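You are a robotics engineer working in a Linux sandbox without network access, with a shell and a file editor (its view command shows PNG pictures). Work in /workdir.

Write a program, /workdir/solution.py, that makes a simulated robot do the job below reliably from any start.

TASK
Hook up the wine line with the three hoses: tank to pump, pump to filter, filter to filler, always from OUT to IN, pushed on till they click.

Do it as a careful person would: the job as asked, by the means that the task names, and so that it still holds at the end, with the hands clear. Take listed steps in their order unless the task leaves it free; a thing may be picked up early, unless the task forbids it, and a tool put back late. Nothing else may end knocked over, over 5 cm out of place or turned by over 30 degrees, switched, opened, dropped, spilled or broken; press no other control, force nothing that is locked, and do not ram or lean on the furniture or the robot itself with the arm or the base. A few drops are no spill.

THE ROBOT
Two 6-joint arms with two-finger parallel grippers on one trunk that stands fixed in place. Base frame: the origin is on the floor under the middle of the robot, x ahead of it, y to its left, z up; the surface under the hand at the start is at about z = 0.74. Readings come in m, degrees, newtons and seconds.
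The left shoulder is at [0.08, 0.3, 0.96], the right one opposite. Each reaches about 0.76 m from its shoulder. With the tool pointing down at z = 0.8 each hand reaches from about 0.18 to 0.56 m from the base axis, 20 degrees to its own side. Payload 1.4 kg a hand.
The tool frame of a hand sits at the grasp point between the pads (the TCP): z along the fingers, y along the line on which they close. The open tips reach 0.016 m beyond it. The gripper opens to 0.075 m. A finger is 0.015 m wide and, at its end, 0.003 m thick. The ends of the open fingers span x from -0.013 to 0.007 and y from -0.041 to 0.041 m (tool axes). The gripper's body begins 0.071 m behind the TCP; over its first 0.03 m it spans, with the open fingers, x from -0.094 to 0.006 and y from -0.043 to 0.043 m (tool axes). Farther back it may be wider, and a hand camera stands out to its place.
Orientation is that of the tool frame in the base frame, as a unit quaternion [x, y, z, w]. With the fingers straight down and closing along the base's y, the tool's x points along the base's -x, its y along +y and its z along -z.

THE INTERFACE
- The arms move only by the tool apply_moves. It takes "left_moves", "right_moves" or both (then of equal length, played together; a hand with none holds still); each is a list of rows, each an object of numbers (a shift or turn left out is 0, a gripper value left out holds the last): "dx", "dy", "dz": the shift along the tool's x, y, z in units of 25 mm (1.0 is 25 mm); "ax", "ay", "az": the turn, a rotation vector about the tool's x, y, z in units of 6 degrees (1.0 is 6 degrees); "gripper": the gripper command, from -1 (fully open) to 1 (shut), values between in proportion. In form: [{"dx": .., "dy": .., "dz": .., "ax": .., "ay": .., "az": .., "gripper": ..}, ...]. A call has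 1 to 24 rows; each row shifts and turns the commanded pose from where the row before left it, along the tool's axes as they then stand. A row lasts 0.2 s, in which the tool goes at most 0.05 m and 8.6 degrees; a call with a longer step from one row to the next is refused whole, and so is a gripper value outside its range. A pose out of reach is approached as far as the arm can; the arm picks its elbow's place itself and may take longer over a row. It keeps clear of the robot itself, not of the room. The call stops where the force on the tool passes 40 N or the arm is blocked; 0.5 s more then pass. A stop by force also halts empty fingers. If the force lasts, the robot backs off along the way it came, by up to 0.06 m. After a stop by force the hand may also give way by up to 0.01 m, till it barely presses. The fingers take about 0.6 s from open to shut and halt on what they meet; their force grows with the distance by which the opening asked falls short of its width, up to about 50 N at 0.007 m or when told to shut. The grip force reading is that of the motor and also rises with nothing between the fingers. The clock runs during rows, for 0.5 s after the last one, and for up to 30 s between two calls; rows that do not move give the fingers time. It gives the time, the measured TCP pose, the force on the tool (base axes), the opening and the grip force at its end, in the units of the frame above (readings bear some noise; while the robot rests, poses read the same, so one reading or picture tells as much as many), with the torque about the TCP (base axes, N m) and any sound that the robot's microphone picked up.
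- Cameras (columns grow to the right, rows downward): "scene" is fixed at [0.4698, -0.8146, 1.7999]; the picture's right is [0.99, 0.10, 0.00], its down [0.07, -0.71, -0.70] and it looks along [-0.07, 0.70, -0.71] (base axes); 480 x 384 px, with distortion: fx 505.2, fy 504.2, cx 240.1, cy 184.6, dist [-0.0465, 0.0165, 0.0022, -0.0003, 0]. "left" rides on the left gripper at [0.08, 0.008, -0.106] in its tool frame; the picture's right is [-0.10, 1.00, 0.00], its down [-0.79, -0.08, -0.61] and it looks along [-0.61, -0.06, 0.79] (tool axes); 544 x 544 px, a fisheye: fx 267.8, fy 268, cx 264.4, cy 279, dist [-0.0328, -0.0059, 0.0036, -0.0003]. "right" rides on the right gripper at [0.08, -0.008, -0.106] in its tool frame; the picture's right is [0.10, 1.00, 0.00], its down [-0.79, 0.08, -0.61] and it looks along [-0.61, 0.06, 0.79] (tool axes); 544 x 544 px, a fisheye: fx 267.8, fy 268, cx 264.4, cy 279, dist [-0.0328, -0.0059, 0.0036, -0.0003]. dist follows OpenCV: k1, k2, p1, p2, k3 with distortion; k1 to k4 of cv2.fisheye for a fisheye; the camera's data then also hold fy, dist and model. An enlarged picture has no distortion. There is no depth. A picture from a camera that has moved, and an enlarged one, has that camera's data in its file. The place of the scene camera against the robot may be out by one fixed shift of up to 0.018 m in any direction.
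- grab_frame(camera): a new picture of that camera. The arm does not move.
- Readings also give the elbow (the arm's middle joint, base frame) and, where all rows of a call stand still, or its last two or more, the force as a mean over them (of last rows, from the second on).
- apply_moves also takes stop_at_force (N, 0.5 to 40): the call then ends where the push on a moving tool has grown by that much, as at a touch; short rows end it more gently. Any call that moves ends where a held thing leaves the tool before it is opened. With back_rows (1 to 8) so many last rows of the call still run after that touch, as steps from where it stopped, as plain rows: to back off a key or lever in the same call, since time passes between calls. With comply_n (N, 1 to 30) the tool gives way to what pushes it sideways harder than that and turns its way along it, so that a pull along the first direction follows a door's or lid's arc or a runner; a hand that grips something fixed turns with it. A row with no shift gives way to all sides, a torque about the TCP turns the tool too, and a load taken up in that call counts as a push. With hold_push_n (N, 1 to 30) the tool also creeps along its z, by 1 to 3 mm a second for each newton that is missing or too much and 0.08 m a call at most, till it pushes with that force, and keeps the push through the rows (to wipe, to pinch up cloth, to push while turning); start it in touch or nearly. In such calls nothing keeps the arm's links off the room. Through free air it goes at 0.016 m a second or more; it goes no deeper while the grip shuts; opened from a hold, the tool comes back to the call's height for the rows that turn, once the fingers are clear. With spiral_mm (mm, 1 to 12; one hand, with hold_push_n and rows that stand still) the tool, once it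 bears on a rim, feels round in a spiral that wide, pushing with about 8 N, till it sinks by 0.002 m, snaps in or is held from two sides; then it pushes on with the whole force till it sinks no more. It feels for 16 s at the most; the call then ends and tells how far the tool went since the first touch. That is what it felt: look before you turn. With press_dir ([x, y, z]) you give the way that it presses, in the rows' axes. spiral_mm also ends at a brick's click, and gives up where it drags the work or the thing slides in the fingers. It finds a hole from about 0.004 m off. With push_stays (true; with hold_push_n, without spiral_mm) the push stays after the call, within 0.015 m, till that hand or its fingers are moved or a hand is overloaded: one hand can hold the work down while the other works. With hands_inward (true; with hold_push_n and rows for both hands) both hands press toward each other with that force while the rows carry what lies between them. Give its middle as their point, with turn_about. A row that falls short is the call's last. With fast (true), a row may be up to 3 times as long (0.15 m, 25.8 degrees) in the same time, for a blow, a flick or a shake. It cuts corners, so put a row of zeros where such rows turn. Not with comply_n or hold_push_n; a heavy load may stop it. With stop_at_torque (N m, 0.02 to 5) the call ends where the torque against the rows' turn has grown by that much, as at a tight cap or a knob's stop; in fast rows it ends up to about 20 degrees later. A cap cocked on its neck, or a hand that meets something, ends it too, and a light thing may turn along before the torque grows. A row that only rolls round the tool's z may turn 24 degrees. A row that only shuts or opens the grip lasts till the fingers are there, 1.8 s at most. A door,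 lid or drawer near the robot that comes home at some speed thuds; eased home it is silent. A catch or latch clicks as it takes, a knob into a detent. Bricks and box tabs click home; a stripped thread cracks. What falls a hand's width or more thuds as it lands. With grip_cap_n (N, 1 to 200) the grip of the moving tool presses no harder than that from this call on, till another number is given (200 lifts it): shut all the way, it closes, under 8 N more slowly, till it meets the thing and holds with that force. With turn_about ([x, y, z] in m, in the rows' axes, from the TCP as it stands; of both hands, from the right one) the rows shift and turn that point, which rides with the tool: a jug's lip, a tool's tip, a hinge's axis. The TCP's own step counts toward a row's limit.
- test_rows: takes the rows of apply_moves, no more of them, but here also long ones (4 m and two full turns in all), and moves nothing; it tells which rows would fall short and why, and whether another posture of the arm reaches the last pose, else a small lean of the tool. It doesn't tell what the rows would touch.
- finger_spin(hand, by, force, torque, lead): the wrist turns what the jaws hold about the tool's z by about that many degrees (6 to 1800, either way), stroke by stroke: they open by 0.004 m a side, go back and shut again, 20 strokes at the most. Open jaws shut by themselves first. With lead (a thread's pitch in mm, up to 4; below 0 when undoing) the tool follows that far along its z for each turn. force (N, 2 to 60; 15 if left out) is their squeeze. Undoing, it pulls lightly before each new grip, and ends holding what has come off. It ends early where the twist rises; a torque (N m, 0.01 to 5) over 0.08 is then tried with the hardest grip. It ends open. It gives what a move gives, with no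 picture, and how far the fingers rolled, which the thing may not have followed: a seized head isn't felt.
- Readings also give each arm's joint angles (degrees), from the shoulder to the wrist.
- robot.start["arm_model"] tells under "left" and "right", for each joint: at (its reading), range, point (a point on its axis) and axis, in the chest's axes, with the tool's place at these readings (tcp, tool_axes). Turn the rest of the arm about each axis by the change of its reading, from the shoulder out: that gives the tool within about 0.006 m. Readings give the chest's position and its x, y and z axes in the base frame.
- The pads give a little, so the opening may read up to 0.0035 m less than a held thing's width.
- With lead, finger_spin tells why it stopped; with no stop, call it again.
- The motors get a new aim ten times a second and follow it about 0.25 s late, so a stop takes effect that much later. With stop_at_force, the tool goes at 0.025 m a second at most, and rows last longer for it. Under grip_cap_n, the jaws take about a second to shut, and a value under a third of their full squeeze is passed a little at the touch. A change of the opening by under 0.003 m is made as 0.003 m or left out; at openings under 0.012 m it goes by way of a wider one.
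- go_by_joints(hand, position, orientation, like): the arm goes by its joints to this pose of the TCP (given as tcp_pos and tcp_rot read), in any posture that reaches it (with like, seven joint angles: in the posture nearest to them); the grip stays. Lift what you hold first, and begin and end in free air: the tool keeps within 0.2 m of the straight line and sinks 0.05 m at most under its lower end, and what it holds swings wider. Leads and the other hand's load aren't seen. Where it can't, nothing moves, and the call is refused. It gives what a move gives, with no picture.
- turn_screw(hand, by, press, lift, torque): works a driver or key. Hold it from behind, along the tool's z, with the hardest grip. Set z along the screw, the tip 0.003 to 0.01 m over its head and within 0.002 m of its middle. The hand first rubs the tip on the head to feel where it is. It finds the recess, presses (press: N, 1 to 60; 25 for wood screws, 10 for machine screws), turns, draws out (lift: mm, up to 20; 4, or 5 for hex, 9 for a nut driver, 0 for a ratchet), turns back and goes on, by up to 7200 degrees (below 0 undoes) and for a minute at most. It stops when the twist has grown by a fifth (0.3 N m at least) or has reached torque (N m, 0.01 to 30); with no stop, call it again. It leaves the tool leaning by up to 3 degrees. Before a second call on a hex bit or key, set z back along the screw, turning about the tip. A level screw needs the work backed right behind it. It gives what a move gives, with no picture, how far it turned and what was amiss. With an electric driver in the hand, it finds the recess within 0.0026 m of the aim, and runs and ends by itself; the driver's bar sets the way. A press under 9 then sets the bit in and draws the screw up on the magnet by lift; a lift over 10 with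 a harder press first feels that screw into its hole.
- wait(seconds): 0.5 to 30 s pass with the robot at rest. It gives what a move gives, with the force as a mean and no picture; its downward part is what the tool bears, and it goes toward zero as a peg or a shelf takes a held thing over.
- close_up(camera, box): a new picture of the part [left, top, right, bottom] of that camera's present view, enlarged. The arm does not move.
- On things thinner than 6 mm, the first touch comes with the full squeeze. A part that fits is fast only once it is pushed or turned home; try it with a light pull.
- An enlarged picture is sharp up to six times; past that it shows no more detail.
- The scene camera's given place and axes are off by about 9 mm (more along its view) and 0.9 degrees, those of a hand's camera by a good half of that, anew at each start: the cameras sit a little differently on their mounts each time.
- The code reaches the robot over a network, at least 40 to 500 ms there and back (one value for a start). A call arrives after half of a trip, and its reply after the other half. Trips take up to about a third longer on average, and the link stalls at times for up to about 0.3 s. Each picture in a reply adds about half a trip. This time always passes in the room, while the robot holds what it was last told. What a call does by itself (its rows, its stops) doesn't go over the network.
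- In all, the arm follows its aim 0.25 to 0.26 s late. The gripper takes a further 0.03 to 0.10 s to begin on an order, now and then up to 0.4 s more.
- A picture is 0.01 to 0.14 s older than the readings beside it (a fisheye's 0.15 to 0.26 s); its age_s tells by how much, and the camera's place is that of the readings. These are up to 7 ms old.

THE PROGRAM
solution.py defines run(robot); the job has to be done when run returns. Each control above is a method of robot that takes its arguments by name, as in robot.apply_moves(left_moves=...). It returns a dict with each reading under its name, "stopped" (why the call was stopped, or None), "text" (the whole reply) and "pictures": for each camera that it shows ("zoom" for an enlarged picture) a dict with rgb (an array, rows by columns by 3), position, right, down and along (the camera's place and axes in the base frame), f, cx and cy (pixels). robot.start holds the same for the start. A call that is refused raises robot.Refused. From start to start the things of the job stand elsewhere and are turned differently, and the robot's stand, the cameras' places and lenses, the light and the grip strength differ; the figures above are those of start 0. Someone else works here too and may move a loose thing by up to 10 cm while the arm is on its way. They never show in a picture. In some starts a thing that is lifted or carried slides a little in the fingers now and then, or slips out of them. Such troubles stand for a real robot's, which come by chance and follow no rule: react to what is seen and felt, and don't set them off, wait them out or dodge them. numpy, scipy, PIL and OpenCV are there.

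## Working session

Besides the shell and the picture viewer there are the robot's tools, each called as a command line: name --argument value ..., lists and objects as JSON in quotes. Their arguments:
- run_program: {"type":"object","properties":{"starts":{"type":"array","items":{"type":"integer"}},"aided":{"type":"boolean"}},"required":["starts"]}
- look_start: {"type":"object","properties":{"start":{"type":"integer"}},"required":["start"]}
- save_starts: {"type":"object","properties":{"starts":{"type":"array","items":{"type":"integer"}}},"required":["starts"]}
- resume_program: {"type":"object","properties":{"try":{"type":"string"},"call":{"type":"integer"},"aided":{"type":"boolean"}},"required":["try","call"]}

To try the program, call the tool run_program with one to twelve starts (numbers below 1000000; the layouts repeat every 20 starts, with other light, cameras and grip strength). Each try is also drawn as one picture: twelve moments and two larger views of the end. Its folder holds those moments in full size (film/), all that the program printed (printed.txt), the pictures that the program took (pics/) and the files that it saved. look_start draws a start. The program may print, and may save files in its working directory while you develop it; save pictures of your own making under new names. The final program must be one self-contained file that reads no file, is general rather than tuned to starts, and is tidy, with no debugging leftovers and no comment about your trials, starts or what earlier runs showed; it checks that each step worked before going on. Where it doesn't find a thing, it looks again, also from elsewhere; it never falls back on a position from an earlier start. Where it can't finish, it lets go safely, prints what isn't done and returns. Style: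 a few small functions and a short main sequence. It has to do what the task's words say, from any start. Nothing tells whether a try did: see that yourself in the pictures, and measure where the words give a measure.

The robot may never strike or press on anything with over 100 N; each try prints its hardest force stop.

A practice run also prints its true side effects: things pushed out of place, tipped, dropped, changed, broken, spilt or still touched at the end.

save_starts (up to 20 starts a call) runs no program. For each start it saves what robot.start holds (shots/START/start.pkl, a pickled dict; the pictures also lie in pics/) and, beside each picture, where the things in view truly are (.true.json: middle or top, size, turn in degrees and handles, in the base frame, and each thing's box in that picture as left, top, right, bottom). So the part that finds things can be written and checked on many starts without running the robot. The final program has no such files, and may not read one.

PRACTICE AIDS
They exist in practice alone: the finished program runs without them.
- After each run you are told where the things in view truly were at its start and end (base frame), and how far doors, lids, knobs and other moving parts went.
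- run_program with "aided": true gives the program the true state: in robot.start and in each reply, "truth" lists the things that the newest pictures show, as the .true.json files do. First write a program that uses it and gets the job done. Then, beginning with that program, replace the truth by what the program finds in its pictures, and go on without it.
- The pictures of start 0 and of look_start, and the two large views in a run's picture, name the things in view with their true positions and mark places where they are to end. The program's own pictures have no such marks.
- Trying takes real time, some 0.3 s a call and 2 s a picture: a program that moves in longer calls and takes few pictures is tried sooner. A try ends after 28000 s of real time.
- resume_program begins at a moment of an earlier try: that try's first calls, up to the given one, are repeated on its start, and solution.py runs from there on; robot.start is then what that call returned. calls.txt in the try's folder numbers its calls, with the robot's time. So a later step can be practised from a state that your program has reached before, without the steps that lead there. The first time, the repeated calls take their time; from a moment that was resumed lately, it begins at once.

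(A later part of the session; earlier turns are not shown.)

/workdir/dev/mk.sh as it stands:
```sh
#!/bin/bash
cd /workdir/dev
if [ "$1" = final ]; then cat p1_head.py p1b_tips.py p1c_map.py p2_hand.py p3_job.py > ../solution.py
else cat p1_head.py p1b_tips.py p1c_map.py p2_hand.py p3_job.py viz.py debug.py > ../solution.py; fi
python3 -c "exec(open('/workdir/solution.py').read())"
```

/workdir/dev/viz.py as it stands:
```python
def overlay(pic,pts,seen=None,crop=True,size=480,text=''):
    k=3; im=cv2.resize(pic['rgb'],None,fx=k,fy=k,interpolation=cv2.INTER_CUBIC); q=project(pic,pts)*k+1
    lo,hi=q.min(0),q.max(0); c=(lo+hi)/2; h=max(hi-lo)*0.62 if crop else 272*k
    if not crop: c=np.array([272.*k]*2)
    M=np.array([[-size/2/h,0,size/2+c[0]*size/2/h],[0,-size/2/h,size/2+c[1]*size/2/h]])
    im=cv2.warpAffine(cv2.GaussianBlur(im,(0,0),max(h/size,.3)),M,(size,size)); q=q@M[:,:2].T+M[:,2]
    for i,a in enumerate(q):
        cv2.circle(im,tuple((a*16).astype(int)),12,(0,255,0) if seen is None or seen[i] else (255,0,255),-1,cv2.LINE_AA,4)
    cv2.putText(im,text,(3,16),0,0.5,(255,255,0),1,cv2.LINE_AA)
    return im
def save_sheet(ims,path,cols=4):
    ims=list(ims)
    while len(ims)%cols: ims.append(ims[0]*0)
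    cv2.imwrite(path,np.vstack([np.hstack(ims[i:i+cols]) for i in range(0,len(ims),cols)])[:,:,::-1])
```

```bash
cd /workdir; cat dev/p1_head.py dev/p1b_tips.py
```

```text
"""Hook up the wine line: tank to pump, pump to filter, filter to filler, from OUT to IN.

The wrists truly stand some degrees off their readings, so every fine move is steered by what the
hand's own camera sees: its fingertips, the coupling, and the lettering on the machine.
A pose is a pair (origin, rotation matrix) in the base frame; x of a port or a coupling is the way
in which the coupling is pushed on.
"""
from contextlib import suppress
from functools import lru_cache
from itertools import permutations, product

import cv2
import numpy as np
from scipy import ndimage
from scipy.spatial.transform import Rotation

MM = 0.001
TABLE = 0.74
X, Y, Z = np.eye(3)
LINE = [("TANK", "PUMP"), ("PUMP", "FILTER"), ("FILTER", "FILLER")]

# The machines' fronts, in mm: origin on the face at the ports' height, y to the left, z up.
PORT_WORDS = {"TANK": ("OUT",), "PUMP": ("IN", "OUT"), "FILTER": ("IN", "OUT"), "FILLER": ("IN",)}
PORT_PITCH, PORT_HEIGHT, NUT_RADIUS, NUT_DEPTH, NIPPLE_DEPTH = 66, 50, 11, 5.5, 20
WORDS = {  # base line, letter height, where each letter begins
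    "TANK": (36.5, 12.0, (-23.5, -13.95, -0.7, 11.8)),
    "PUMP": (36.5, 11.85, (-23.75, -12.55, -0.1, 14.1)),
    "FILTER": (36.45, 11.95, (-28.55, -18.05, -13.2, -5.0, 6.45, 17.8)),
    "FILLER": (36.6, 11.6, (-28.55, -18.2, -13.55, -3.4, 6.95, 18.15)),
    "OUT": (19.4, 8.95, (-13.4, -3.1, 5.6)),
    "IN": (19.45, 8.85, (-5.9, -2.2)),
}
LETTERS = {  # outline|hole, in hundredths of the letter height
    "A": "77,0 68,26 30,26 21,0 0,0 36,100 61,100 98,0|49,84 34,41 63,41",
    "E": "0,0 0,100 79,100 79,84 21,84 21,59 74,59 74,43 21,43 21,16 82,16 82,0",
    "F": "21,84 21,53 72,53 72,37 21,37 21,0 0,0 0,100 74,100 74,84",
    "I": "0,0 0,100 21,100 21,0",
    "K": "69,0 33,46 21,36 21,0 0,0 0,100 21,100 21,55 66,100 90,100 48,58 94,0",
    "L": "0,0 0,100 21,100 21,16 75,16 75,0",
    "M": "83,0 83,79 58,0 43,0 18,79 19,0 0,0 0,100 28,100 51,27 74,100 102,100 102,0",
    "N": "61,0 18,75 19,0 0,0 0,100 24,100 67,24 67,100 85,100 85,0",
    "O": "102,50 96,23 78,4 51,-2 24,4 6,23 0,50 6,78 24,96 51,102 78,96 96,78"
         "|81,50 73,76 51,86 29,76 21,50 29,24 51,15 73,24",
    "P": "83,68 78,51 65,39 46,35 21,35 21,0 0,0 0,100 47,100 67,96 79,84"
         "|61,68 58,79 45,84 21,84 21,51 45,51 57,56",
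    "R": "69,0 45,38 21,38 21,0 0,0 0,100 52,100 73,96 85,84 88,70 82,52 65,42 92,0"
         "|66,69 63,79 50,84 21,84 21,54 50,54 63,59",
    "T": "53,84 53,0 32,0 32,84 0,84 0,100 86,100 86,84",
    "U": "43,-2 20,2 5,16 0,37 0,100 21,100 21,38 27,21 43,15 60,21 66,38 66,100 87,100 87,38 82,16 66,2",
}

# A coupling: (distance behind its mouth, radius) of the rim, the shoulder and the rear face.
PROFILE = np.array([(0, 8.9), (30, 8.9), (38, 4.9)]) * MM
LENGTH, HOSE_RADIUS = 38 * MM, 3.5 * MM

# The hand: midway between the fingertips' corners that face the camera, in the tool frame.
FINGERTIP = np.array([5.5, 0, 15.6]) * MM


class Trouble(Exception):
    """A step did not work out."""


# ---------------------------------------------------------------- geometry

def unit(v):
    return v / (np.linalg.norm(v, axis=-1, keepdims=True) + 1e-12)


def spaced(limit, step):
    """Values a step apart, round zero, that reach about to the limit on both sides."""
    count = round(limit / step)
    return np.arange(-count, count + 1) * step


def turn(degrees):
    return Rotation.from_rotvec(degrees, degrees=True).as_matrix()


def degrees_of(rot):
    return Rotation.from_matrix(rot).as_rotvec(degrees=True)


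def heading(v):
    return np.degrees(np.arctan2(v[1], v[0]))


def tool_rot(tilt, yaw=0.0):
    """Fingers down, tilted forward and then turned about the vertical."""
    return turn(yaw * Z) @ turn((180 - tilt) * Y)


def place(pose, points):
    return pose[0] + points @ pose[1].T


def within(pose, points):
    return (points - pose[0]) @ pose[1]


def attached(pose, relative):
    return place(pose, relative[0]), pose[1] @ relative[1]


def seen_from(pose, other):
    return within(pose, other[0]), pose[1].T @ other[1]


def camera_pose(pic):
    return np.asarray(pic["position"]), np.array([pic["right"], pic["down"], pic["along"]]).T


def project(pic, points):
    c = within(camera_pose(pic), points)
    if pic.get("model") == "fisheye":
        angle = np.arctan2(np.hypot(c[..., 0], c[..., 1]), c[..., 2])[..., None]
        flat = unit(c[..., :2]) * angle * np.polyval([*pic["dist"][::-1], 1], angle ** 2)
    else:
        flat = c[..., :2] / np.maximum(c[..., 2:], 1e-3)
    return flat * [pic["f"], pic.get("fy", pic["f"])] + [pic["cx"], pic["cy"]]


def ray(pic, pixel):
    """The direction in which a pixel of an enlarged picture looks."""
    return unit(camera_pose(pic)[1] @ [pixel[0] - pic["cx"], pixel[1] - pic["cy"], pic["f"]])


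def sample(image, pixels):
    pixels = pixels.astype(np.float32)
    return cv2.remap(image, pixels[..., 0], pixels[..., 1], cv2.INTER_LINEAR, borderMode=cv2.BORDER_REPLICATE)


def smooth(image, sigma):
    return cv2.GaussianBlur(image.astype(np.float32), (0, 0), sigma)


# ---------------------------------------------------------------- fitting edges

def nearest_edges(pic, image, points, across, sign, reach):
    """For each model point: the strongest edge across it, that direction, and the edge's strength.

    sign is 1 where the picture must get brighter across the edge, -1 darker, 0 for any change of colour.
    """
    at = project(pic, points)
    normal = unit(project(pic, points + across * 1e-4) - at)
    steps = np.arange(-reach - 1, reach + 1.01, 0.25)
    line = at[:, None] + normal[:, None] * steps[:, None]
    sideways = (normal[:, ::-1] * [1, -1])[:, None]
    colours = sum(sample(image, line + k * sideways) for k in (-1.5, 0, 1.5)) / 3
    slope = ndimage.gaussian_filter1d(colours, 2, axis=1, order=1) * 4
    answer = np.where(sign[:, None] == 0, np.linalg.norm(slope, axis=2) / 1.7, sign[:, None] * slope.mean(2))
    best = (answer * np.exp(-0.25 * (steps / reach) ** 2)).argmax(1)
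    strength = answer[np.arange(len(at)), best] * (np.abs(steps[best]) < reach + 0.6)
    strength *= ((at > 3) & (at < np.array(image.shape[1::-1]) - 4)).all(1)
    return at + normal * steps[best, None], normal, strength


def fit_edges(pic, model, pose, spread, reaches, faint):
    """Move a pose till the model's edges lie on the picture's; also tell which of its points do.

    spread: how far the pose may be off, in mm and degrees along its own axes. reaches: in mm.
    """
    image = smooth(pic["rgb"], 0.8)
    scale = pic["f"] * MM / np.linalg.norm(pose[0] - pic["position"])
    shift = np.zeros(6)

    def moved(v):
        return place(pose, v[:3] * MM), pose[1] @ turn(v[3:])

    for reach in reaches:
        now = moved(shift)
        points, across, sign = model(now)
        edge, normal, strength = nearest_edges(pic, image, place(now, points), across @ now[1].T, sign,
                                               max(reach * scale, 1.5))
        trust = np.clip(strength / faint - 0.5, 0, 1)
        slack = max(reach * scale / 4, 0.4)

        def gaps(v):
            return ((project(pic, place(moved(v), points)) - edge) * normal).sum(1) / slack

        for _ in range(5):
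            gap = gaps(shift)
            slopes = np.array([gaps(shift + d) - gap for d in np.eye(6) * 0.01]).T / 0.01
            weighted = slopes.T * trust / (1 + gap ** 2) ** 1.5 / 4
            stiff = 1 / np.square(spread)
            shift = shift - np.linalg.solve(weighted @ slopes + np.diag(stiff), weighted @ gap + stiff * shift)
    return moved(shift), (np.abs(gaps(shift)) < 2) & (trust > 0.3)


# ---------------------------------------------------------------- the machines' fronts

def polygon_edges(corners, sign, depth=0.0):
    """Points along a polygon of (y, z) in mm, the outward direction at each, and their sign."""
    outward = np.sign(cv2.contourArea(corners.astype(np.float32), True))
    rows = []
    for a, b in zip(corners, np.roll(corners, -1, 0)):
        count = int(np.linalg.norm(b - a) / 1.0)
        dy, dz = unit(b - a) * outward
        rows += [[-depth, *(a + (b - a) * (i + 1) / (count + 1)), 0, dz, -dy, sign] for i in range(count)]
    return rows


def word_edges(word, middle, sign):
    base, height, begins = WORDS[word]
    rows = []
    for letter, begin in zip(word, begins):
        for i, text in enumerate(LETTERS[letter].split("|")):
            corners = np.array([c.split(",") for c in text.split()], float) * height / 100
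            rows += polygon_edges(corners * [-1, 1] + [middle - begin, base], -sign if i else sign)
    return rows


def port_offsets(words):
    return dict(zip(words, (len(words) / 2 - 0.5 - np.arange(len(words))) * PORT_PITCH))


@lru_cache(None)
def front_edges(name, words):
    """The edges of a machine's lettering, labels and nuts; words are its ports from left to right."""
    box = np.array([(-1, -1), (1, -1), (1, 1), (-1, 1)])
    angles = np.radians(np.arange(0, 360, 60))
    rows = word_edges(name, 0, 1) + polygon_edges(box * [35, 8.5] + [0, 42.35], -1)
    for word, y in port_offsets(words).items():
        rows += word_edges(word, y, -1) + polygon_edges(box * [17, 6.5] + [y, 23.85], 1)
        rows += polygon_edges(np.c_[np.sin(angles), np.cos(angles)] * NUT_RADIUS + [y, 0], 0, NUT_DEPTH)
    rows = np.array(rows)
    return rows[:, :3] * MM, rows[:, 3:6], rows[:, 6]


@lru_cache(None)
def front_stencil(name, words, grain):
    """The directions of a front's flat edges as a picture whose first pixel lies at y = 52, z = 52 mm."""
    points, across, sign = front_edges(name, words)
    flat = sign != 0
    cells = np.round((52 * MM - points[flat, 1:]) / grain).astype(int)
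    stencil = np.zeros((int(37 * MM / grain), int(105 * MM / grain), 2), np.float32)
    np.add.at(stencil, (cells[:, 1], cells[:, 0]), -across[flat, 1:] * sign[flat, None] / flat.sum())
    return stencil


def match_fronts(pic, fronts, pose, depths, rolls, half_width, half_height, grain):
    """Slide the fronts over the picture, round a guessed pose; give each one's best score and pose."""
    eye = np.asarray(pic["position"])
    grey = smooth(pic["rgb"], 0.7).mean(2)
    ys = np.arange(half_width + 53 * MM, -half_width - 54 * MM, -grain)
    zs = np.arange(half_height + 53 * MM, -half_height + 14 * MM, -grain)
    grid = np.stack([np.zeros((len(zs), len(ys))), *np.meshgrid(ys, zs)], -1)
    best = {front: (-1, None) for front in fronts}
    for roll in rolls:
        rot = pose[1] @ turn(roll * X)
        for depth in depths:
            plane = pose[0] + (pose[0] - eye) * depth / within((eye, rot), pose[0])[0], rot
            flat = np.log(smooth(sample(grey, project(pic, place(plane, grid))), 0.7) + 15)
            slope = np.stack(np.gradient(flat)[::-1], -1)
            slope /= np.sqrt((slope ** 2).sum(2, keepdims=True) + 0.06 ** 2)
            for front in fronts:
                _, score, _, (i, j) = cv2.minMaxLoc(cv2.matchTemplate(slope, front_stencil(*front, grain), cv2.TM_CCORR))
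                if score > best[front][0]:
                    best[front] = score, (place(plane, grid[j, i] - [0, 52 * MM, 52 * MM]), rot)
    return best


def fit_front(pic, front, pose, off, off_degrees):
    """The exact pose of a front that lies within `off` of a guess, and how many of its edge points show."""
    _, pose = match_fronts(pic, [front], pose, spaced(off, 4 * MM), spaced(off_degrees, 1.5), off, off, 0.6 * MM)[front]
    pose, seen = fit_edges(pic, lambda _: front_edges(*front), pose, [5, 5, 5, 3, off_degrees, off_degrees],
                           (1.6, 1.2, 0.8, 0.5, 0.4), 3)
    return pose, seen.sum()


# ---------------------------------------------------------------- couplings

def blueness(rgb):
    red, _, blue = smooth(rgb, 1.0).transpose(2, 0, 1)
    return (blue - red) / (blue + red + 25)


def ring(behind, radius, count=48):
    angles = np.linspace(0, 2 * np.pi, count, endpoint=False)
    return np.c_[np.full(count, -behind), radius * np.sin(angles), radius * np.cos(angles)]


SHELL = np.concatenate([ring(*r) for r in PROFILE])


def coupling_edges(pic, pose):
    """A coupling's outline as the camera sees it from behind, with the rings where the hose enters.

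    Across each edge points away from the blue.
    """
    eye = within(pose, np.asarray(pic["position"]))
    hull = SHELL[cv2.convexHull(project(pic, place(pose, SHELL)).astype(np.float32), returnPoints=False)[:, 0]]
    hull = np.vstack([hull, hull[:1]])
    way = np.r_[0, np.cumsum(np.linalg.norm(np.diff(project(pic, place(pose, hull)), axis=0), axis=1))]
    outline = np.array([np.interp(np.linspace(0, way[-1], 140, endpoint=False), way, c) for c in hull.T]).T
    points, along = [outline], [np.roll(outline, -1, 0) - np.roll(outline, 1, 0)]
    for radius in (PROFILE[2, 1], HOSE_RADIUS):
        circle = ring(LENGTH, radius)
        circle = circle[circle[:, 1:] @ unit(eye[1:]) > -0.1 * radius]
        points.append(circle)
        along.append(np.cross(circle, X))
    points, along = np.vstack(points), np.vstack(along)
    return points, unit(np.cross(along, points - eye)), np.zeros(len(points))


def edge_features(rgb):
    """Per pixel: the direction of any edge, as a doubled angle, and the direction in which blue ends."""
    down, right = np.gradient(np.sqrt(smooth(rgb, 0.8) + 10), axis=(0, 1))
    doubled = np.stack([(right ** 2 - down ** 2).sum(2), 2 * (right * down).sum(2)], -1)
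    doubled /= (right ** 2 + down ** 2).sum(2, keepdims=True) + 0.15 ** 2
    fading = -np.stack(np.gradient(blueness(rgb))[::-1], -1)
    return np.dstack([doubled, fading / np.sqrt((fading ** 2).sum(2, keepdims=True) + 0.03 ** 2)]).astype(np.float32)


def match_coupling(pic, pose, off, off_yaw, off_pitch):
    """Slide a coupling's outline over the picture, round a guess; give the best pose for each pitch, best first."""
    eye, middle = np.asarray(pic["position"]), place(pose, -0.03 * X)
    distance = np.linalg.norm(middle - eye)
    shrink = min(1, 20 * distance / (pic["f"] * PROFILE[0, 1]))
    room = int(26 * off / PROFILE[0, 1])
    features = edge_features(cv2.resize(pic["rgb"], None, fx=shrink, fy=shrink, interpolation=cv2.INTER_AREA))
    features = np.pad(features, ((200, 200), (200, 200), (0, 0)))
    best = {}
    for scale, pitch, yaw in product(spaced(off / distance, 0.05), spaced(off_pitch, 2), spaced(off_yaw, 2.5)):
        rot = pose[1] @ turn(yaw * Z) @ turn(pitch * Y)
        trial = eye + (middle - eye) * (1 + scale) + rot @ (0.03 * X), rot
        points, across, _ = coupling_edges(pic, trial)
        at = project(pic, place(trial, points))
        u, v = unit(project(pic, place(trial, points + across * 1e-4)) - at).T
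        cells = np.round((at + 0.5) * shrink + 199.5).astype(int)
        low, high = cells.min(0), cells.max(0) + 1
        if (low < room).any() or (high + room > features.shape[1::-1]).any():
            continue
        stencil = np.zeros((*(high - low)[::-1], 4), np.float32)
        np.add.at(stencil, tuple((cells - low).T[::-1]), np.c_[u * u - v * v, 2 * u * v, u / 2, v / 2])
        window = features[low[1] - room:high[1] + room, low[0] - room:high[0] + room]
        _, score, _, found = cv2.minMaxLoc(cv2.matchTemplate(window, stencil, cv2.TM_CCORR))
        if score > best.get(pitch, (0,))[0]:
            pixel = project(pic, middle) + (np.array(found) - room) / shrink
            best[pitch] = score, (eye + ray(pic, pixel) * distance * (1 + scale) + rot @ (0.03 * X), rot)
    return [match for _, match in sorted(best.values(), key=lambda match: -match[0])] or [pose]


def fit_coupling(pic, pose, off, off_yaw, off_pitch):
    """The exact pose of a coupling that lies within `off` of a guess, and the share of its edges that show."""
    while off > 0.009:
        pose, off, off_yaw = match_coupling(pic, pose, off, off_yaw, 0)[0], 0.55 * off, 0.7 * off_yaw
    fits = [fit_edges(pic, lambda p: coupling_edges(pic, p), guess, [5, 5, 5, 0.01, 2, min(off_yaw, 2)],
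                      (0.9, 0.7, 0.5, 0.5), 2)
            for guess in [pose] + match_coupling(pic, pose, off, off_yaw, off_pitch)[:3]]
    pose, seen = max(fits, key=lambda fit: fit[1].mean())
    body = np.vstack([ring(behind, 0.006) for behind in (0.01, 0.02, 0.033)])
    blue = sample(blueness(pic["rgb"]), project(pic, place(pose, body))[None]) > 0.15
    return pose, seen.mean() * (blue.mean() > 0.33)


# ---------------------------------------------------------------- the fingertips

def fingertip_ray(pic, guess, onward):
    """The direction in which the camera sees the end of the dark finger near a guessed point."""
    at = project(pic, guess)
    onward = unit(project(pic, guess + onward * MM) - at)
    scale = pic["f"] * MM / np.linalg.norm(guess - pic["position"])
    rgb = smooth(pic["rgb"], 1.0)
    bright = 3 * rgb.max(2) - 2 * rgb.min(2)
    pixels = np.dstack(np.indices(bright.shape)[::-1])
    window = np.linalg.norm(pixels - at, axis=2) < 22 * scale
    level = np.percentile(bright[window], [5, 70]) @ [0.75, 0.25]
    parts, count = ndimage.label(ndimage.binary_opening(window & (bright < level), np.ones((4, 4))))
    if not count:
        raise Trouble("a fingertip does not show")
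    finger = pixels[parts == np.bincount(parts.ravel())[1:].argmax() + 1]
    ahead = finger @ onward
    end = finger[ahead > ahead.max() - scale].mean(0)
    return ray(pic, end + onward * (ahead.max() - end @ onward))


def fingertips_middle(pic, tool, width):
    """Midway between the fingertips' corners that face the camera, in the tool's axes as the camera has them."""
    apart = (width + 3 * MM) * Y
    rays = [fingertip_ray(pic, place(tool, FINGERTIP + side * apart / 2), tool[1] @ [0.7, 0, 0.7]) @ tool[1]
            for side in (-1, 1)]
    lengths = np.linalg.lstsq(np.c_[-rays[0], rays[1]], apart, rcond=None)[0]
    return within(tool, np.asarray(pic["position"])) + lengths @ rays / 2
```

```bash
cd /workdir; cat dev/p1c_map.py dev/p2_hand.py; cat dev/debug.py; cat dev/lg.sh; dev/mk.sh; ls runs
```

```text
# ---------------------------------------------------------------- the table from above

MAP_CORNER, MAP_SIZE, MAP_LEVEL = np.array([0.05, -0.62]), (700, 1240), TABLE + 7 * MM
HOSE_LENGTH, STRIDE = 0.415, 8 * MM


def on_map(layer, points):
    """A map layer's values at points (x, y)."""
    cells = (points[..., :2] - MAP_CORNER) / MM
    return ndimage.map_coordinates(layer, np.moveaxis(cells, -1, 0), order=1)


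def directions(degrees):
    return np.stack([np.cos(np.radians(degrees)), np.sin(np.radians(degrees))], -1)


def table_map(pics):
    """Two layers of 1 mm cells, from 0 to 1: where something is blue, and where it is white and thin."""
    grid = np.dstack([*(np.indices(MAP_SIZE) * MM + MAP_CORNER[:, None, None]), np.full(MAP_SIZE, MAP_LEVEL)])
    rgb, inside = np.full((*MAP_SIZE, 3), 128, np.uint8), np.zeros(MAP_SIZE)
    for pic in pics:
        pixels = project(pic, grid)
        margin = np.minimum(pixels, len(pic["rgb"]) - 1 - pixels).min(2)
        rgb[margin > inside] = sample(pic["rgb"], pixels)[margin > inside]
        inside = np.maximum(inside, margin)
    lit = smooth(rgb[..., 2], 1.5) > 0.7 * np.median(rgb[inside > 0, 2])
    blue = np.clip(blueness(rgb) / 0.2, 0, 1) * lit
    white = np.log(smooth(rgb, 0.8).min(2) + 25)
    white = cv2.morphologyEx(white, cv2.MORPH_TOPHAT, cv2.getStructuringElement(cv2.MORPH_ELLIPSE, (21, 21)))
    return blue, smooth(np.clip(white / 0.4 - 0.2, 0, 1) * (1 - blue), 1.2)


def find_couplings(blue, white):
    """The middles (x, y) and the headings of the blue sleeves with a hose behind them."""
    def patch(along, across):
        return np.array(list(product(along, across))) * MM

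    body, tail = patch(range(-16, 17, 4), (-5, 0, 5)), patch(range(-44, -23, 4), (0,))
    around = np.vstack([patch(range(-16, 17, 8), (-14, 14)), patch((-25, 25), (-5, 5))])
    middles = np.argwhere(smooth(blue, 4)[::2, ::2] > 0.45) * 2 * MM + MAP_CORNER
    headings = np.arange(-180, 180, 4)

    def cover(layer, points, degrees):
        return on_map(layer, middles[:, None] + points @ turn(degrees * Z)[:2, :2].T).mean(1)

    scores = np.array([cover(blue, body, h) - cover(blue, around, h) + 0.4 * cover(white, tail, h) for h in headings])
    found = []
    while scores.size and scores.max() > 0.65:
        i, j = np.unravel_index(scores.argmax(), scores.shape)
        found.append((middles[j], headings[i]))
        along, across = np.abs((middles - middles[j]) @ turn(headings[i] * Z)[:2, :2]).T
        scores[:, (along < 30 * MM) & (across < 17 * MM)] = 0
    return found


def follow_hose(white, start, degrees):
    """Yield, stride by stride, the smoothest white tracks from a point on: their points, headings and costs."""
    tracks, headings, costs = np.tile(start, (3, 1, 1)), degrees + np.array([-10.0, 0, 10]), np.zeros(3)
    bends = spaced(30, 5)
    while True:
        turned = headings[:, None] + bends
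        strides = directions(turned) * STRIDE
        seen = sum(on_map(white, tracks[:, -1:] + part * strides) for part in (0.33, 0.67, 1)) / 3
        totals = (costs[:, None] + 1.5 * (1 - seen) + (bends / 18) ** 2).ravel()
        ends, turned = (tracks[:, -1:] + strides).reshape(-1, 2), turned.ravel()
        order = totals.argsort()
        _, first = np.unique(np.c_[ends / (2.5 * MM), turned / 10].round()[order], axis=0, return_index=True)
        keep = order[np.sort(first)[:700]]
        tracks = np.concatenate([tracks[keep // len(bends)], ends[keep, None]], axis=1)
        headings, costs = turned[keep], totals[keep]
        yield tracks, headings, costs


def hoses_from(white, coupling, others, lengths):
    """For each of the other couplings: the cost and the points of the best hose that would join it to this one."""
    def rear(middle, degrees):
        return middle - directions(degrees) * LENGTH / 2

    best = [(np.inf, None)] * len(others)
    for count, (tracks, headings, costs) in zip(range(1, int(1.25 * HOSE_LENGTH / STRIDE)),
                                                follow_hose(white, rear(*coupling), coupling[1] + 180)):
        for i, other in enumerate(others):
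            along, across = ((rear(*other) - tracks[:, -1]) @ turn(other[1] * Z)[:2, :2]).T
            askew = (headings - other[1] + 180) % 360 - 180
            totals = (costs + (along / STRIDE) ** 2 + (across / (3 * MM)) ** 2 + (askew / 20) ** 2
                      + ((count * STRIDE + along - lengths[i]) / (18 * MM)) ** 2)
            if totals.min() < best[i][0]:
                best[i] = totals.min(), tracks[totals.argmin()]
    return best


def pair_up(costs, ends):
    """The cheapest way to join the ends in pairs: its cost, and each end's mate. An end may stay single."""
    if not ends:
        return 0, {}
    first, rest = ends[0], ends[1:]
    cost, mates = pair_up(costs, rest)
    best = cost + 30, mates
    for other in rest:
        if costs[first, other] < 60:
            cost, mates = pair_up(costs, tuple(end for end in rest if end != other))
            if cost + costs[first, other] < best[0]:
                best = cost + costs[first, other], {first: other, other: first, **mates}
    return best


# ---------------------------------------------------------------- the hands

STILL = {"dx": 0.0}
STIFFNESS = np.array([200, 400, 1, 400, 15, 11, 6])  # of the joints, roughly, in N m per radian


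def rows_between(start, end, step):
    shift, spin = end[0] - start[0], degrees_of(start[1].T @ end[1])
    count = min(int(max(np.linalg.norm(shift) / step, np.linalg.norm(spin) / 7)) + 1, 21)
    return [dict(zip(("dx", "dy", "dz", "ax", "ay", "az"),
                     [*(shift @ start[1] @ turn(spin * i / count) / count / 0.025).tolist(),
                      *(spin / count / 6).tolist()])) for i in range(count)]


class Hand:
    def __init__(self, robot, side):
        self.robot, self.side, self.sign = robot, side, 1 if side == "left" else -1
        self.model, self.clicked = robot.start["arm_model"][side], False
        self.note(robot.start)
        self.lens = robot.start["pictures"][side]
        eye, axes = camera_pose(self.lens)
        self.mount = within(self.pose, eye), self.pose[1].T @ axes

    def note(self, reply):
        self.pose = np.array(reply[self.side + "_tcp_pos"]), Rotation.from_quat(reply[self.side + "_tcp_rot"]).as_matrix()
        self.width, self.angles = reply[self.side + "_grip_width"], np.array(reply[self.side + "_joint angles"])
        self.force = np.array(reply[self.side + "_ft_force"])
        self.listen(reply)

    def listen(self, reply):
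        self.clicked |= "snap" in str(reply.get("heard"))

    def play(self, rows, **options):
        try:
            reply = self.robot.apply_moves(**{self.side + "_moves": rows}, **options)
        except self.robot.Refused as refusal:
            raise Trouble(f"a move of the {self.side} hand was refused: {refusal}")
        self.note(reply)
        return reply

    def nudge(self, by, step):
        """Shift the hand's aim; the move may be stopped."""
        self.play(rows_between(self.pose, (self.pose[0] + by, self.pose[1]), step) + [STILL] * 2)

    def feel(self, pose):
        """Go slowly toward a pose; tell whether something was touched on the way."""
        return bool(self.play(rows_between(self.pose, pose, 0.002) + [STILL] * 2, stop_at_force=9)["stopped"])

    def move(self, pose, step=0.035):
        """Go through free air to a pose."""
        stopped = self.play(rows_between(self.pose, pose, step) + [STILL] * 2)["stopped"]
        if stopped:
            raise Trouble(f"the {self.side} hand was stopped: {stopped}")

    def shift(self, by, step=0.02):
        self.move((self.pose[0] + by, self.pose[1]), step)

    def arm_at(self, angles):
        """The tool's pose at these joint angles, and each joint's axis and a point on it, from the chest."""
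        origin, rot, joints = np.zeros(3), np.eye(3), []
        for angle, at, point, axis in zip(angles, self.model["at"], self.model["point"], self.model["axis"]):
            axis, pivot = rot @ axis, origin + rot @ point
            joints.append((axis, pivot))
            spin = turn(axis * (angle - at))
            origin, rot = pivot + spin @ (origin - pivot), spin @ rot
        return (origin + rot @ self.model["tcp"], rot @ np.transpose(self.model["tool_axes"])), joints

    def press(self, aim, point, force, spin):
        """Change the soft joints' aim so as to push harder at a point and to turn about it.

        Gives the new aim, or None where the arm could push no more and has gone slack.
        """
        (tcp, _), joints = self.arm_at(self.angles)
        levers = np.array([[*np.cross(axis, tcp + point - self.pose[0] - pivot), *axis] for axis, pivot in joints])
        new = aim + np.degrees(levers[:, :3] @ force / STIFFNESS) + np.linalg.pinv(levers.T, 0.01) @ [0, 0, 0, *spin]
        stopped = self.play(rows_between(self.arm_at(aim)[0], self.arm_at(new)[0], 0.006) + [STILL] * 3)["stopped"]
        return None if stopped else new

    def open(self, width):
        self.play([{"gripper": 1 - 2 * width / 0.075}, STILL])

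    def look(self, point, radius):
        """An enlarged picture of what lies within a radius of a point."""
        eye, axes = place(self.pose, self.mount[0]), self.pose[1] @ self.mount[1]
        lens = dict(self.lens, position=eye, right=axes[:, 0], down=axes[:, 1], along=axes[:, 2])
        half = np.clip(lens["f"] * np.arctan2(radius, np.linalg.norm(point - eye)), 30, 250)
        middle = np.clip(project(lens, point), half, len(lens["rgb"]) - half)
        box = [int(v) for v in (*(middle - half), *(middle + half))]
        reply = self.robot.close_up(camera=self.side, box=box)
        self.listen(reply)
        return dict(reply["pictures"]["zoom"], position=eye)

    def find_own_fingertips(self):
        """Correct the camera's place on the hand, once two pictures agree on where the fingertips are."""
        found = []
        for y, width in ((0.25, 0.075), (0.25, 0.036), (0.30, 0.055), (0.35, 0.045), (0.20, 0.065), (0.28, 0.04)):
            self.move((np.array([0.32, self.sign * y, TABLE + 0.12]), tool_rot(0)))
            self.open(width)
            tip = fingertips_middle(self.look(place(self.pose, FINGERTIP), width / 2 + 0.024), self.pose, self.width)
            for other in found:
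                if np.linalg.norm(tip - other) < 1.5 * MM and np.linalg.norm(tip - FINGERTIP) < 25 * MM:
                    self.mount = self.mount[0] + FINGERTIP - (tip + other) / 2, self.mount[1]
                    return
            found.append(tip)
        raise Trouble(f"the {self.side} camera does not show its fingertips")

    def park(self):
        parked = np.array([0.33, self.sign * 0.42, TABLE + 0.22]), tool_rot(30)
        if np.linalg.norm(self.pose[0] - parked[0]) > 0.02:
            self.move(parked)


# ---- development only
import pickle, time
np.set_printoptions(suppress=True, precision=1, linewidth=220)
_IMS, _MAPS, _T = [], [], [0.0]
import builtins
_LOG = open('log.txt', 'w') if __name__ != '__main__' else None
def print(*a):
    builtins.print(*a, file=_LOG, flush=True)
    if not str(a[0]).startswith(('  ', 'view', 'mount', 'ports')): builtins.print(f'[{_T[0]}]', *a)
def _wrap(owner, name, after):
    old = owner[name] if isinstance(owner, dict) else getattr(owner, name)
    def new(*a, **k):
        r = old(*a, **k); after(r, *a, **k); return r
    owner.__setitem__(name, new) if isinstance(owner, dict) else setattr(owner, name, new)
def _played(r, h, rows, **k):
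    _T[0] = r['clock']; h.dbg = r
    if (r['stopped'] and 'sank' not in r['stopped'] and not k.get('stop_at_force')) or r.get('heard'): print(f"  ! t={r['clock']} {h.side} stopped={r['stopped']} heard={r.get('heard')} F={r[h.side+'_ft_force']}")
_wrap(Hand, 'play', _played)
_wrap(Hand, 'find_own_fingertips', lambda r, h: print('mount', h.side, h.mount[0] * 1000))
_wrap(globals(), 'find_ports', lambda r, *a: print('ports', {str(p): (p.place * 1000).round().astype(int).tolist()[:2] for p in r.values()}))
_wrap(globals(), 'search_fronts', lambda r, *a: print('  fronts', [(k, round(float(v[0]), 2), (v[2][0] * 1000).round().astype(int).tolist(), degrees_of(v[2][1]).round(1).tolist()) for k, v in r.items()]))
_LAST = {}
def _fc(r, pic, pose, *a):
    _LAST['share'] = r[1]; pts = place(r[0], coupling_edges(pic, r[0])[0])[::2]
    if _LAST.get('pic') is pic: pts = np.vstack([pts, _LAST['pts']])
    else: print(f'  coupling t={_T[0]}', r[0][0] * 1000, degrees_of(r[0][1]), 'moved', (r[0][0] - pose[0]) * 1000, round(r[1], 2))
    _IMS.append(overlay(pic, pts, crop=False, size=240, text=f'{_T[0]} {r[1]:.2f}'))
_wrap(globals(), 'fit_coupling', _fc)
def _ff(r, pic, front, pose, *a): _LAST.update(pic=pic, n=r[1], rot=degrees_of(pose[1].T @ r[0][1]), pts=place(r[0], front_edges(*front)[0])[::5])
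_wrap(globals(), 'fit_front', _ff)
def _dl(r, d, *a):
    h = d.hand
    print(f'  dock t={_T[0]} mouth', d.mouth() * 1000, 'rot', degrees_of(d.front[1].T @ d.coupling()[1]), 'held', (d.held[0] - FINGERTIP) @ tool_rot(45).T * 1000, degrees_of(tool_rot(45) @ d.held[1]), 'n', _LAST['n'], _LAST['rot'], round(_LAST['share'], 2), 'F', h.force)
_wrap(Docking, 'look', _dl)
def _tm(r, pics):
    grid = np.dstack([*(np.indices(MAP_SIZE) * MM + MAP_CORNER[:, None, None]), np.full(MAP_SIZE, MAP_LEVEL)])
    rgb, inside = np.full((*MAP_SIZE, 3), 128, np.uint8), np.zeros(MAP_SIZE)
    for pic in pics:
        px = project(pic, grid); m = np.minimum(px, 543 - px).min(2); rgb[m > inside] = sample(pic['rgb'], px)[m > inside]; inside = np.maximum(inside, m)
    _LAST['map'] = rgb; _LAST['pics'] = pics
_wrap(globals(), 'table_map', _tm)
def _ov(r, v, pics, link, ports):
    im = _LAST['map'].copy(); q = lambda p: ((np.asarray(p)[..., :2] - MAP_CORNER) / MM)[..., ::-1].astype(np.int32)
    for i, (at, deg) in enumerate(v.ends):
        cv2.line(im, q(at), q(at + directions(deg) * 0.035), (255, 0, 0) if i in v.loose else (0, 255, 0), 2)
        if v.mates.get(i, -1) > i: cv2.polylines(im, [q(v.hoses[i][v.mates[i]][1])], False, [(255, 0, 255), (0, 160, 0), (0, 0, 0)][i % 3], 2)
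    im = cv2.resize(im[::-1, ::-1][50:600, 60:1180], None, fx=0.34, fy=0.34, interpolation=cv2.INTER_AREA); cv2.putText(im, str(_T[0]), (3, 16), 0, 0.5, (255, 255, 0), 1)
    pickle.dump((pics, [str(p) for p in link], [(p.front, p.word, p.centre, p.filled) for p in ports]), open(f'view{len(_MAPS)}.pkl', 'wb')); _MAPS.append(im)
    print(f'view t={_T[0]}', [(i, (c[0] * 1000).round().astype(int).tolist(), int(c[1]), v.mates.get(i), *sorted(round(min(x[0], 999)) for x in v.hoses[i])[:2]) for i, c in enumerate(v.ends)])
_wrap(Overview, '__init__', _ov)
_wrap(Docking, 'occupant', lambda r, d: print(f'  occupant t={_T[0]} {d.port} short {r[1] * 1000:.1f} share {_LAST["share"]:.2f}'))
_wrap(Hose, 'way_out', lambda r, h, least: print('  way_out grip', within(h.coupling, r[0][0]) * 1000, 'tilt', r[1], 'shift', r[2] * 1000))
_wrap(Hose, 'drift', lambda r, h, pic, p: (print('  drift', r * 1000), _IMS.append(overlay(pic, np.c_[h.track[:16], np.full(16, MAP_LEVEL)] + r, crop=False, size=240, text=f'{_T[0]} drift'))))
_wrap(Overview, 'end_for', lambda r, v, port, o: print(f'  end for {port}', r.coupling[0][:2] * 1000, round(heading(r.coupling[1][:, 0])), 'hindrance', round(r.hindrance(r.coupling), 1), 'room', round(room(gripping(r.coupling), v.ports) * 1000)))
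_wrap(Hand, 'feel', lambda r, h, pose: print(f'  feel t={_T[0]}', r, 'off by', (h.pose[0] - pose[0]) * 1000, 'F', h.force))
_wrap(Hand, 'open', lambda r, h, w: w < 0.01 and h.pose[0][2] < 0.85 and print('  width', h.width))
_wrap(Hand, 'play', lambda r, h, rows, **k: (k.get('spiral_mm') and print('  spiral', r['stopped']), [print('  reach', l[-110:]) for l in r['text'].split('\n') if 'out of reach' in l]))
_FS = []
_wrap(Hand, 'press', lambda r, h, *a: _FS.append(h.force.round().astype(int).tolist()))
_wrap(Docking, 'push', lambda r, d: (print(f'  push {d.port} clicked={d.hand.clicked}', str(_FS).replace(' ', '')), _FS.clear()))
_run = run
def run(robot):
    t = time.time()
    try: _run(robot)
    finally:
        print('real', round(time.time() - t))
        for k in range(0, len(_IMS), 40): save_sheet(_IMS[k:k + 40], f'fits{k // 40}.png', 8)
        if _MAPS: save_sheet(_MAPS, 'maps.png', 4)
#!/bin/bash
# compact log
sed -E 's/ +/ /g; s/\[ /[/g; s/ n [0-9]+ \[[^]]*\]//; s/the commanded pose is now the measured one//' /workdir/runs/$1/log.txt | cut -c1-${2:-230}
002_start1
003_start1
004_start1
005_start1
006_start1
007_start1
008_start1
009_start0
009_start1
009_start2
009_start3
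009_start4
009_start5
009_start6
009_start7
009_start8
009_start9
010_start10
010_start11
010_start12
010_start13
010_start14
010_start15
010_start16
010_start17
010_start18
010_start19
011_start1
012_start1
013_start1
014_start1
015_start1
016_start1
017_start1
018_start0
018_start1
018_start13
018_start5
019_start0
020_start1
021_start0
021_start13
021_start5
022_start13
023_start13
024_start13
025_start13
026_start10
026_start12
026_start14
026_start2
026_start6
026_start8
```

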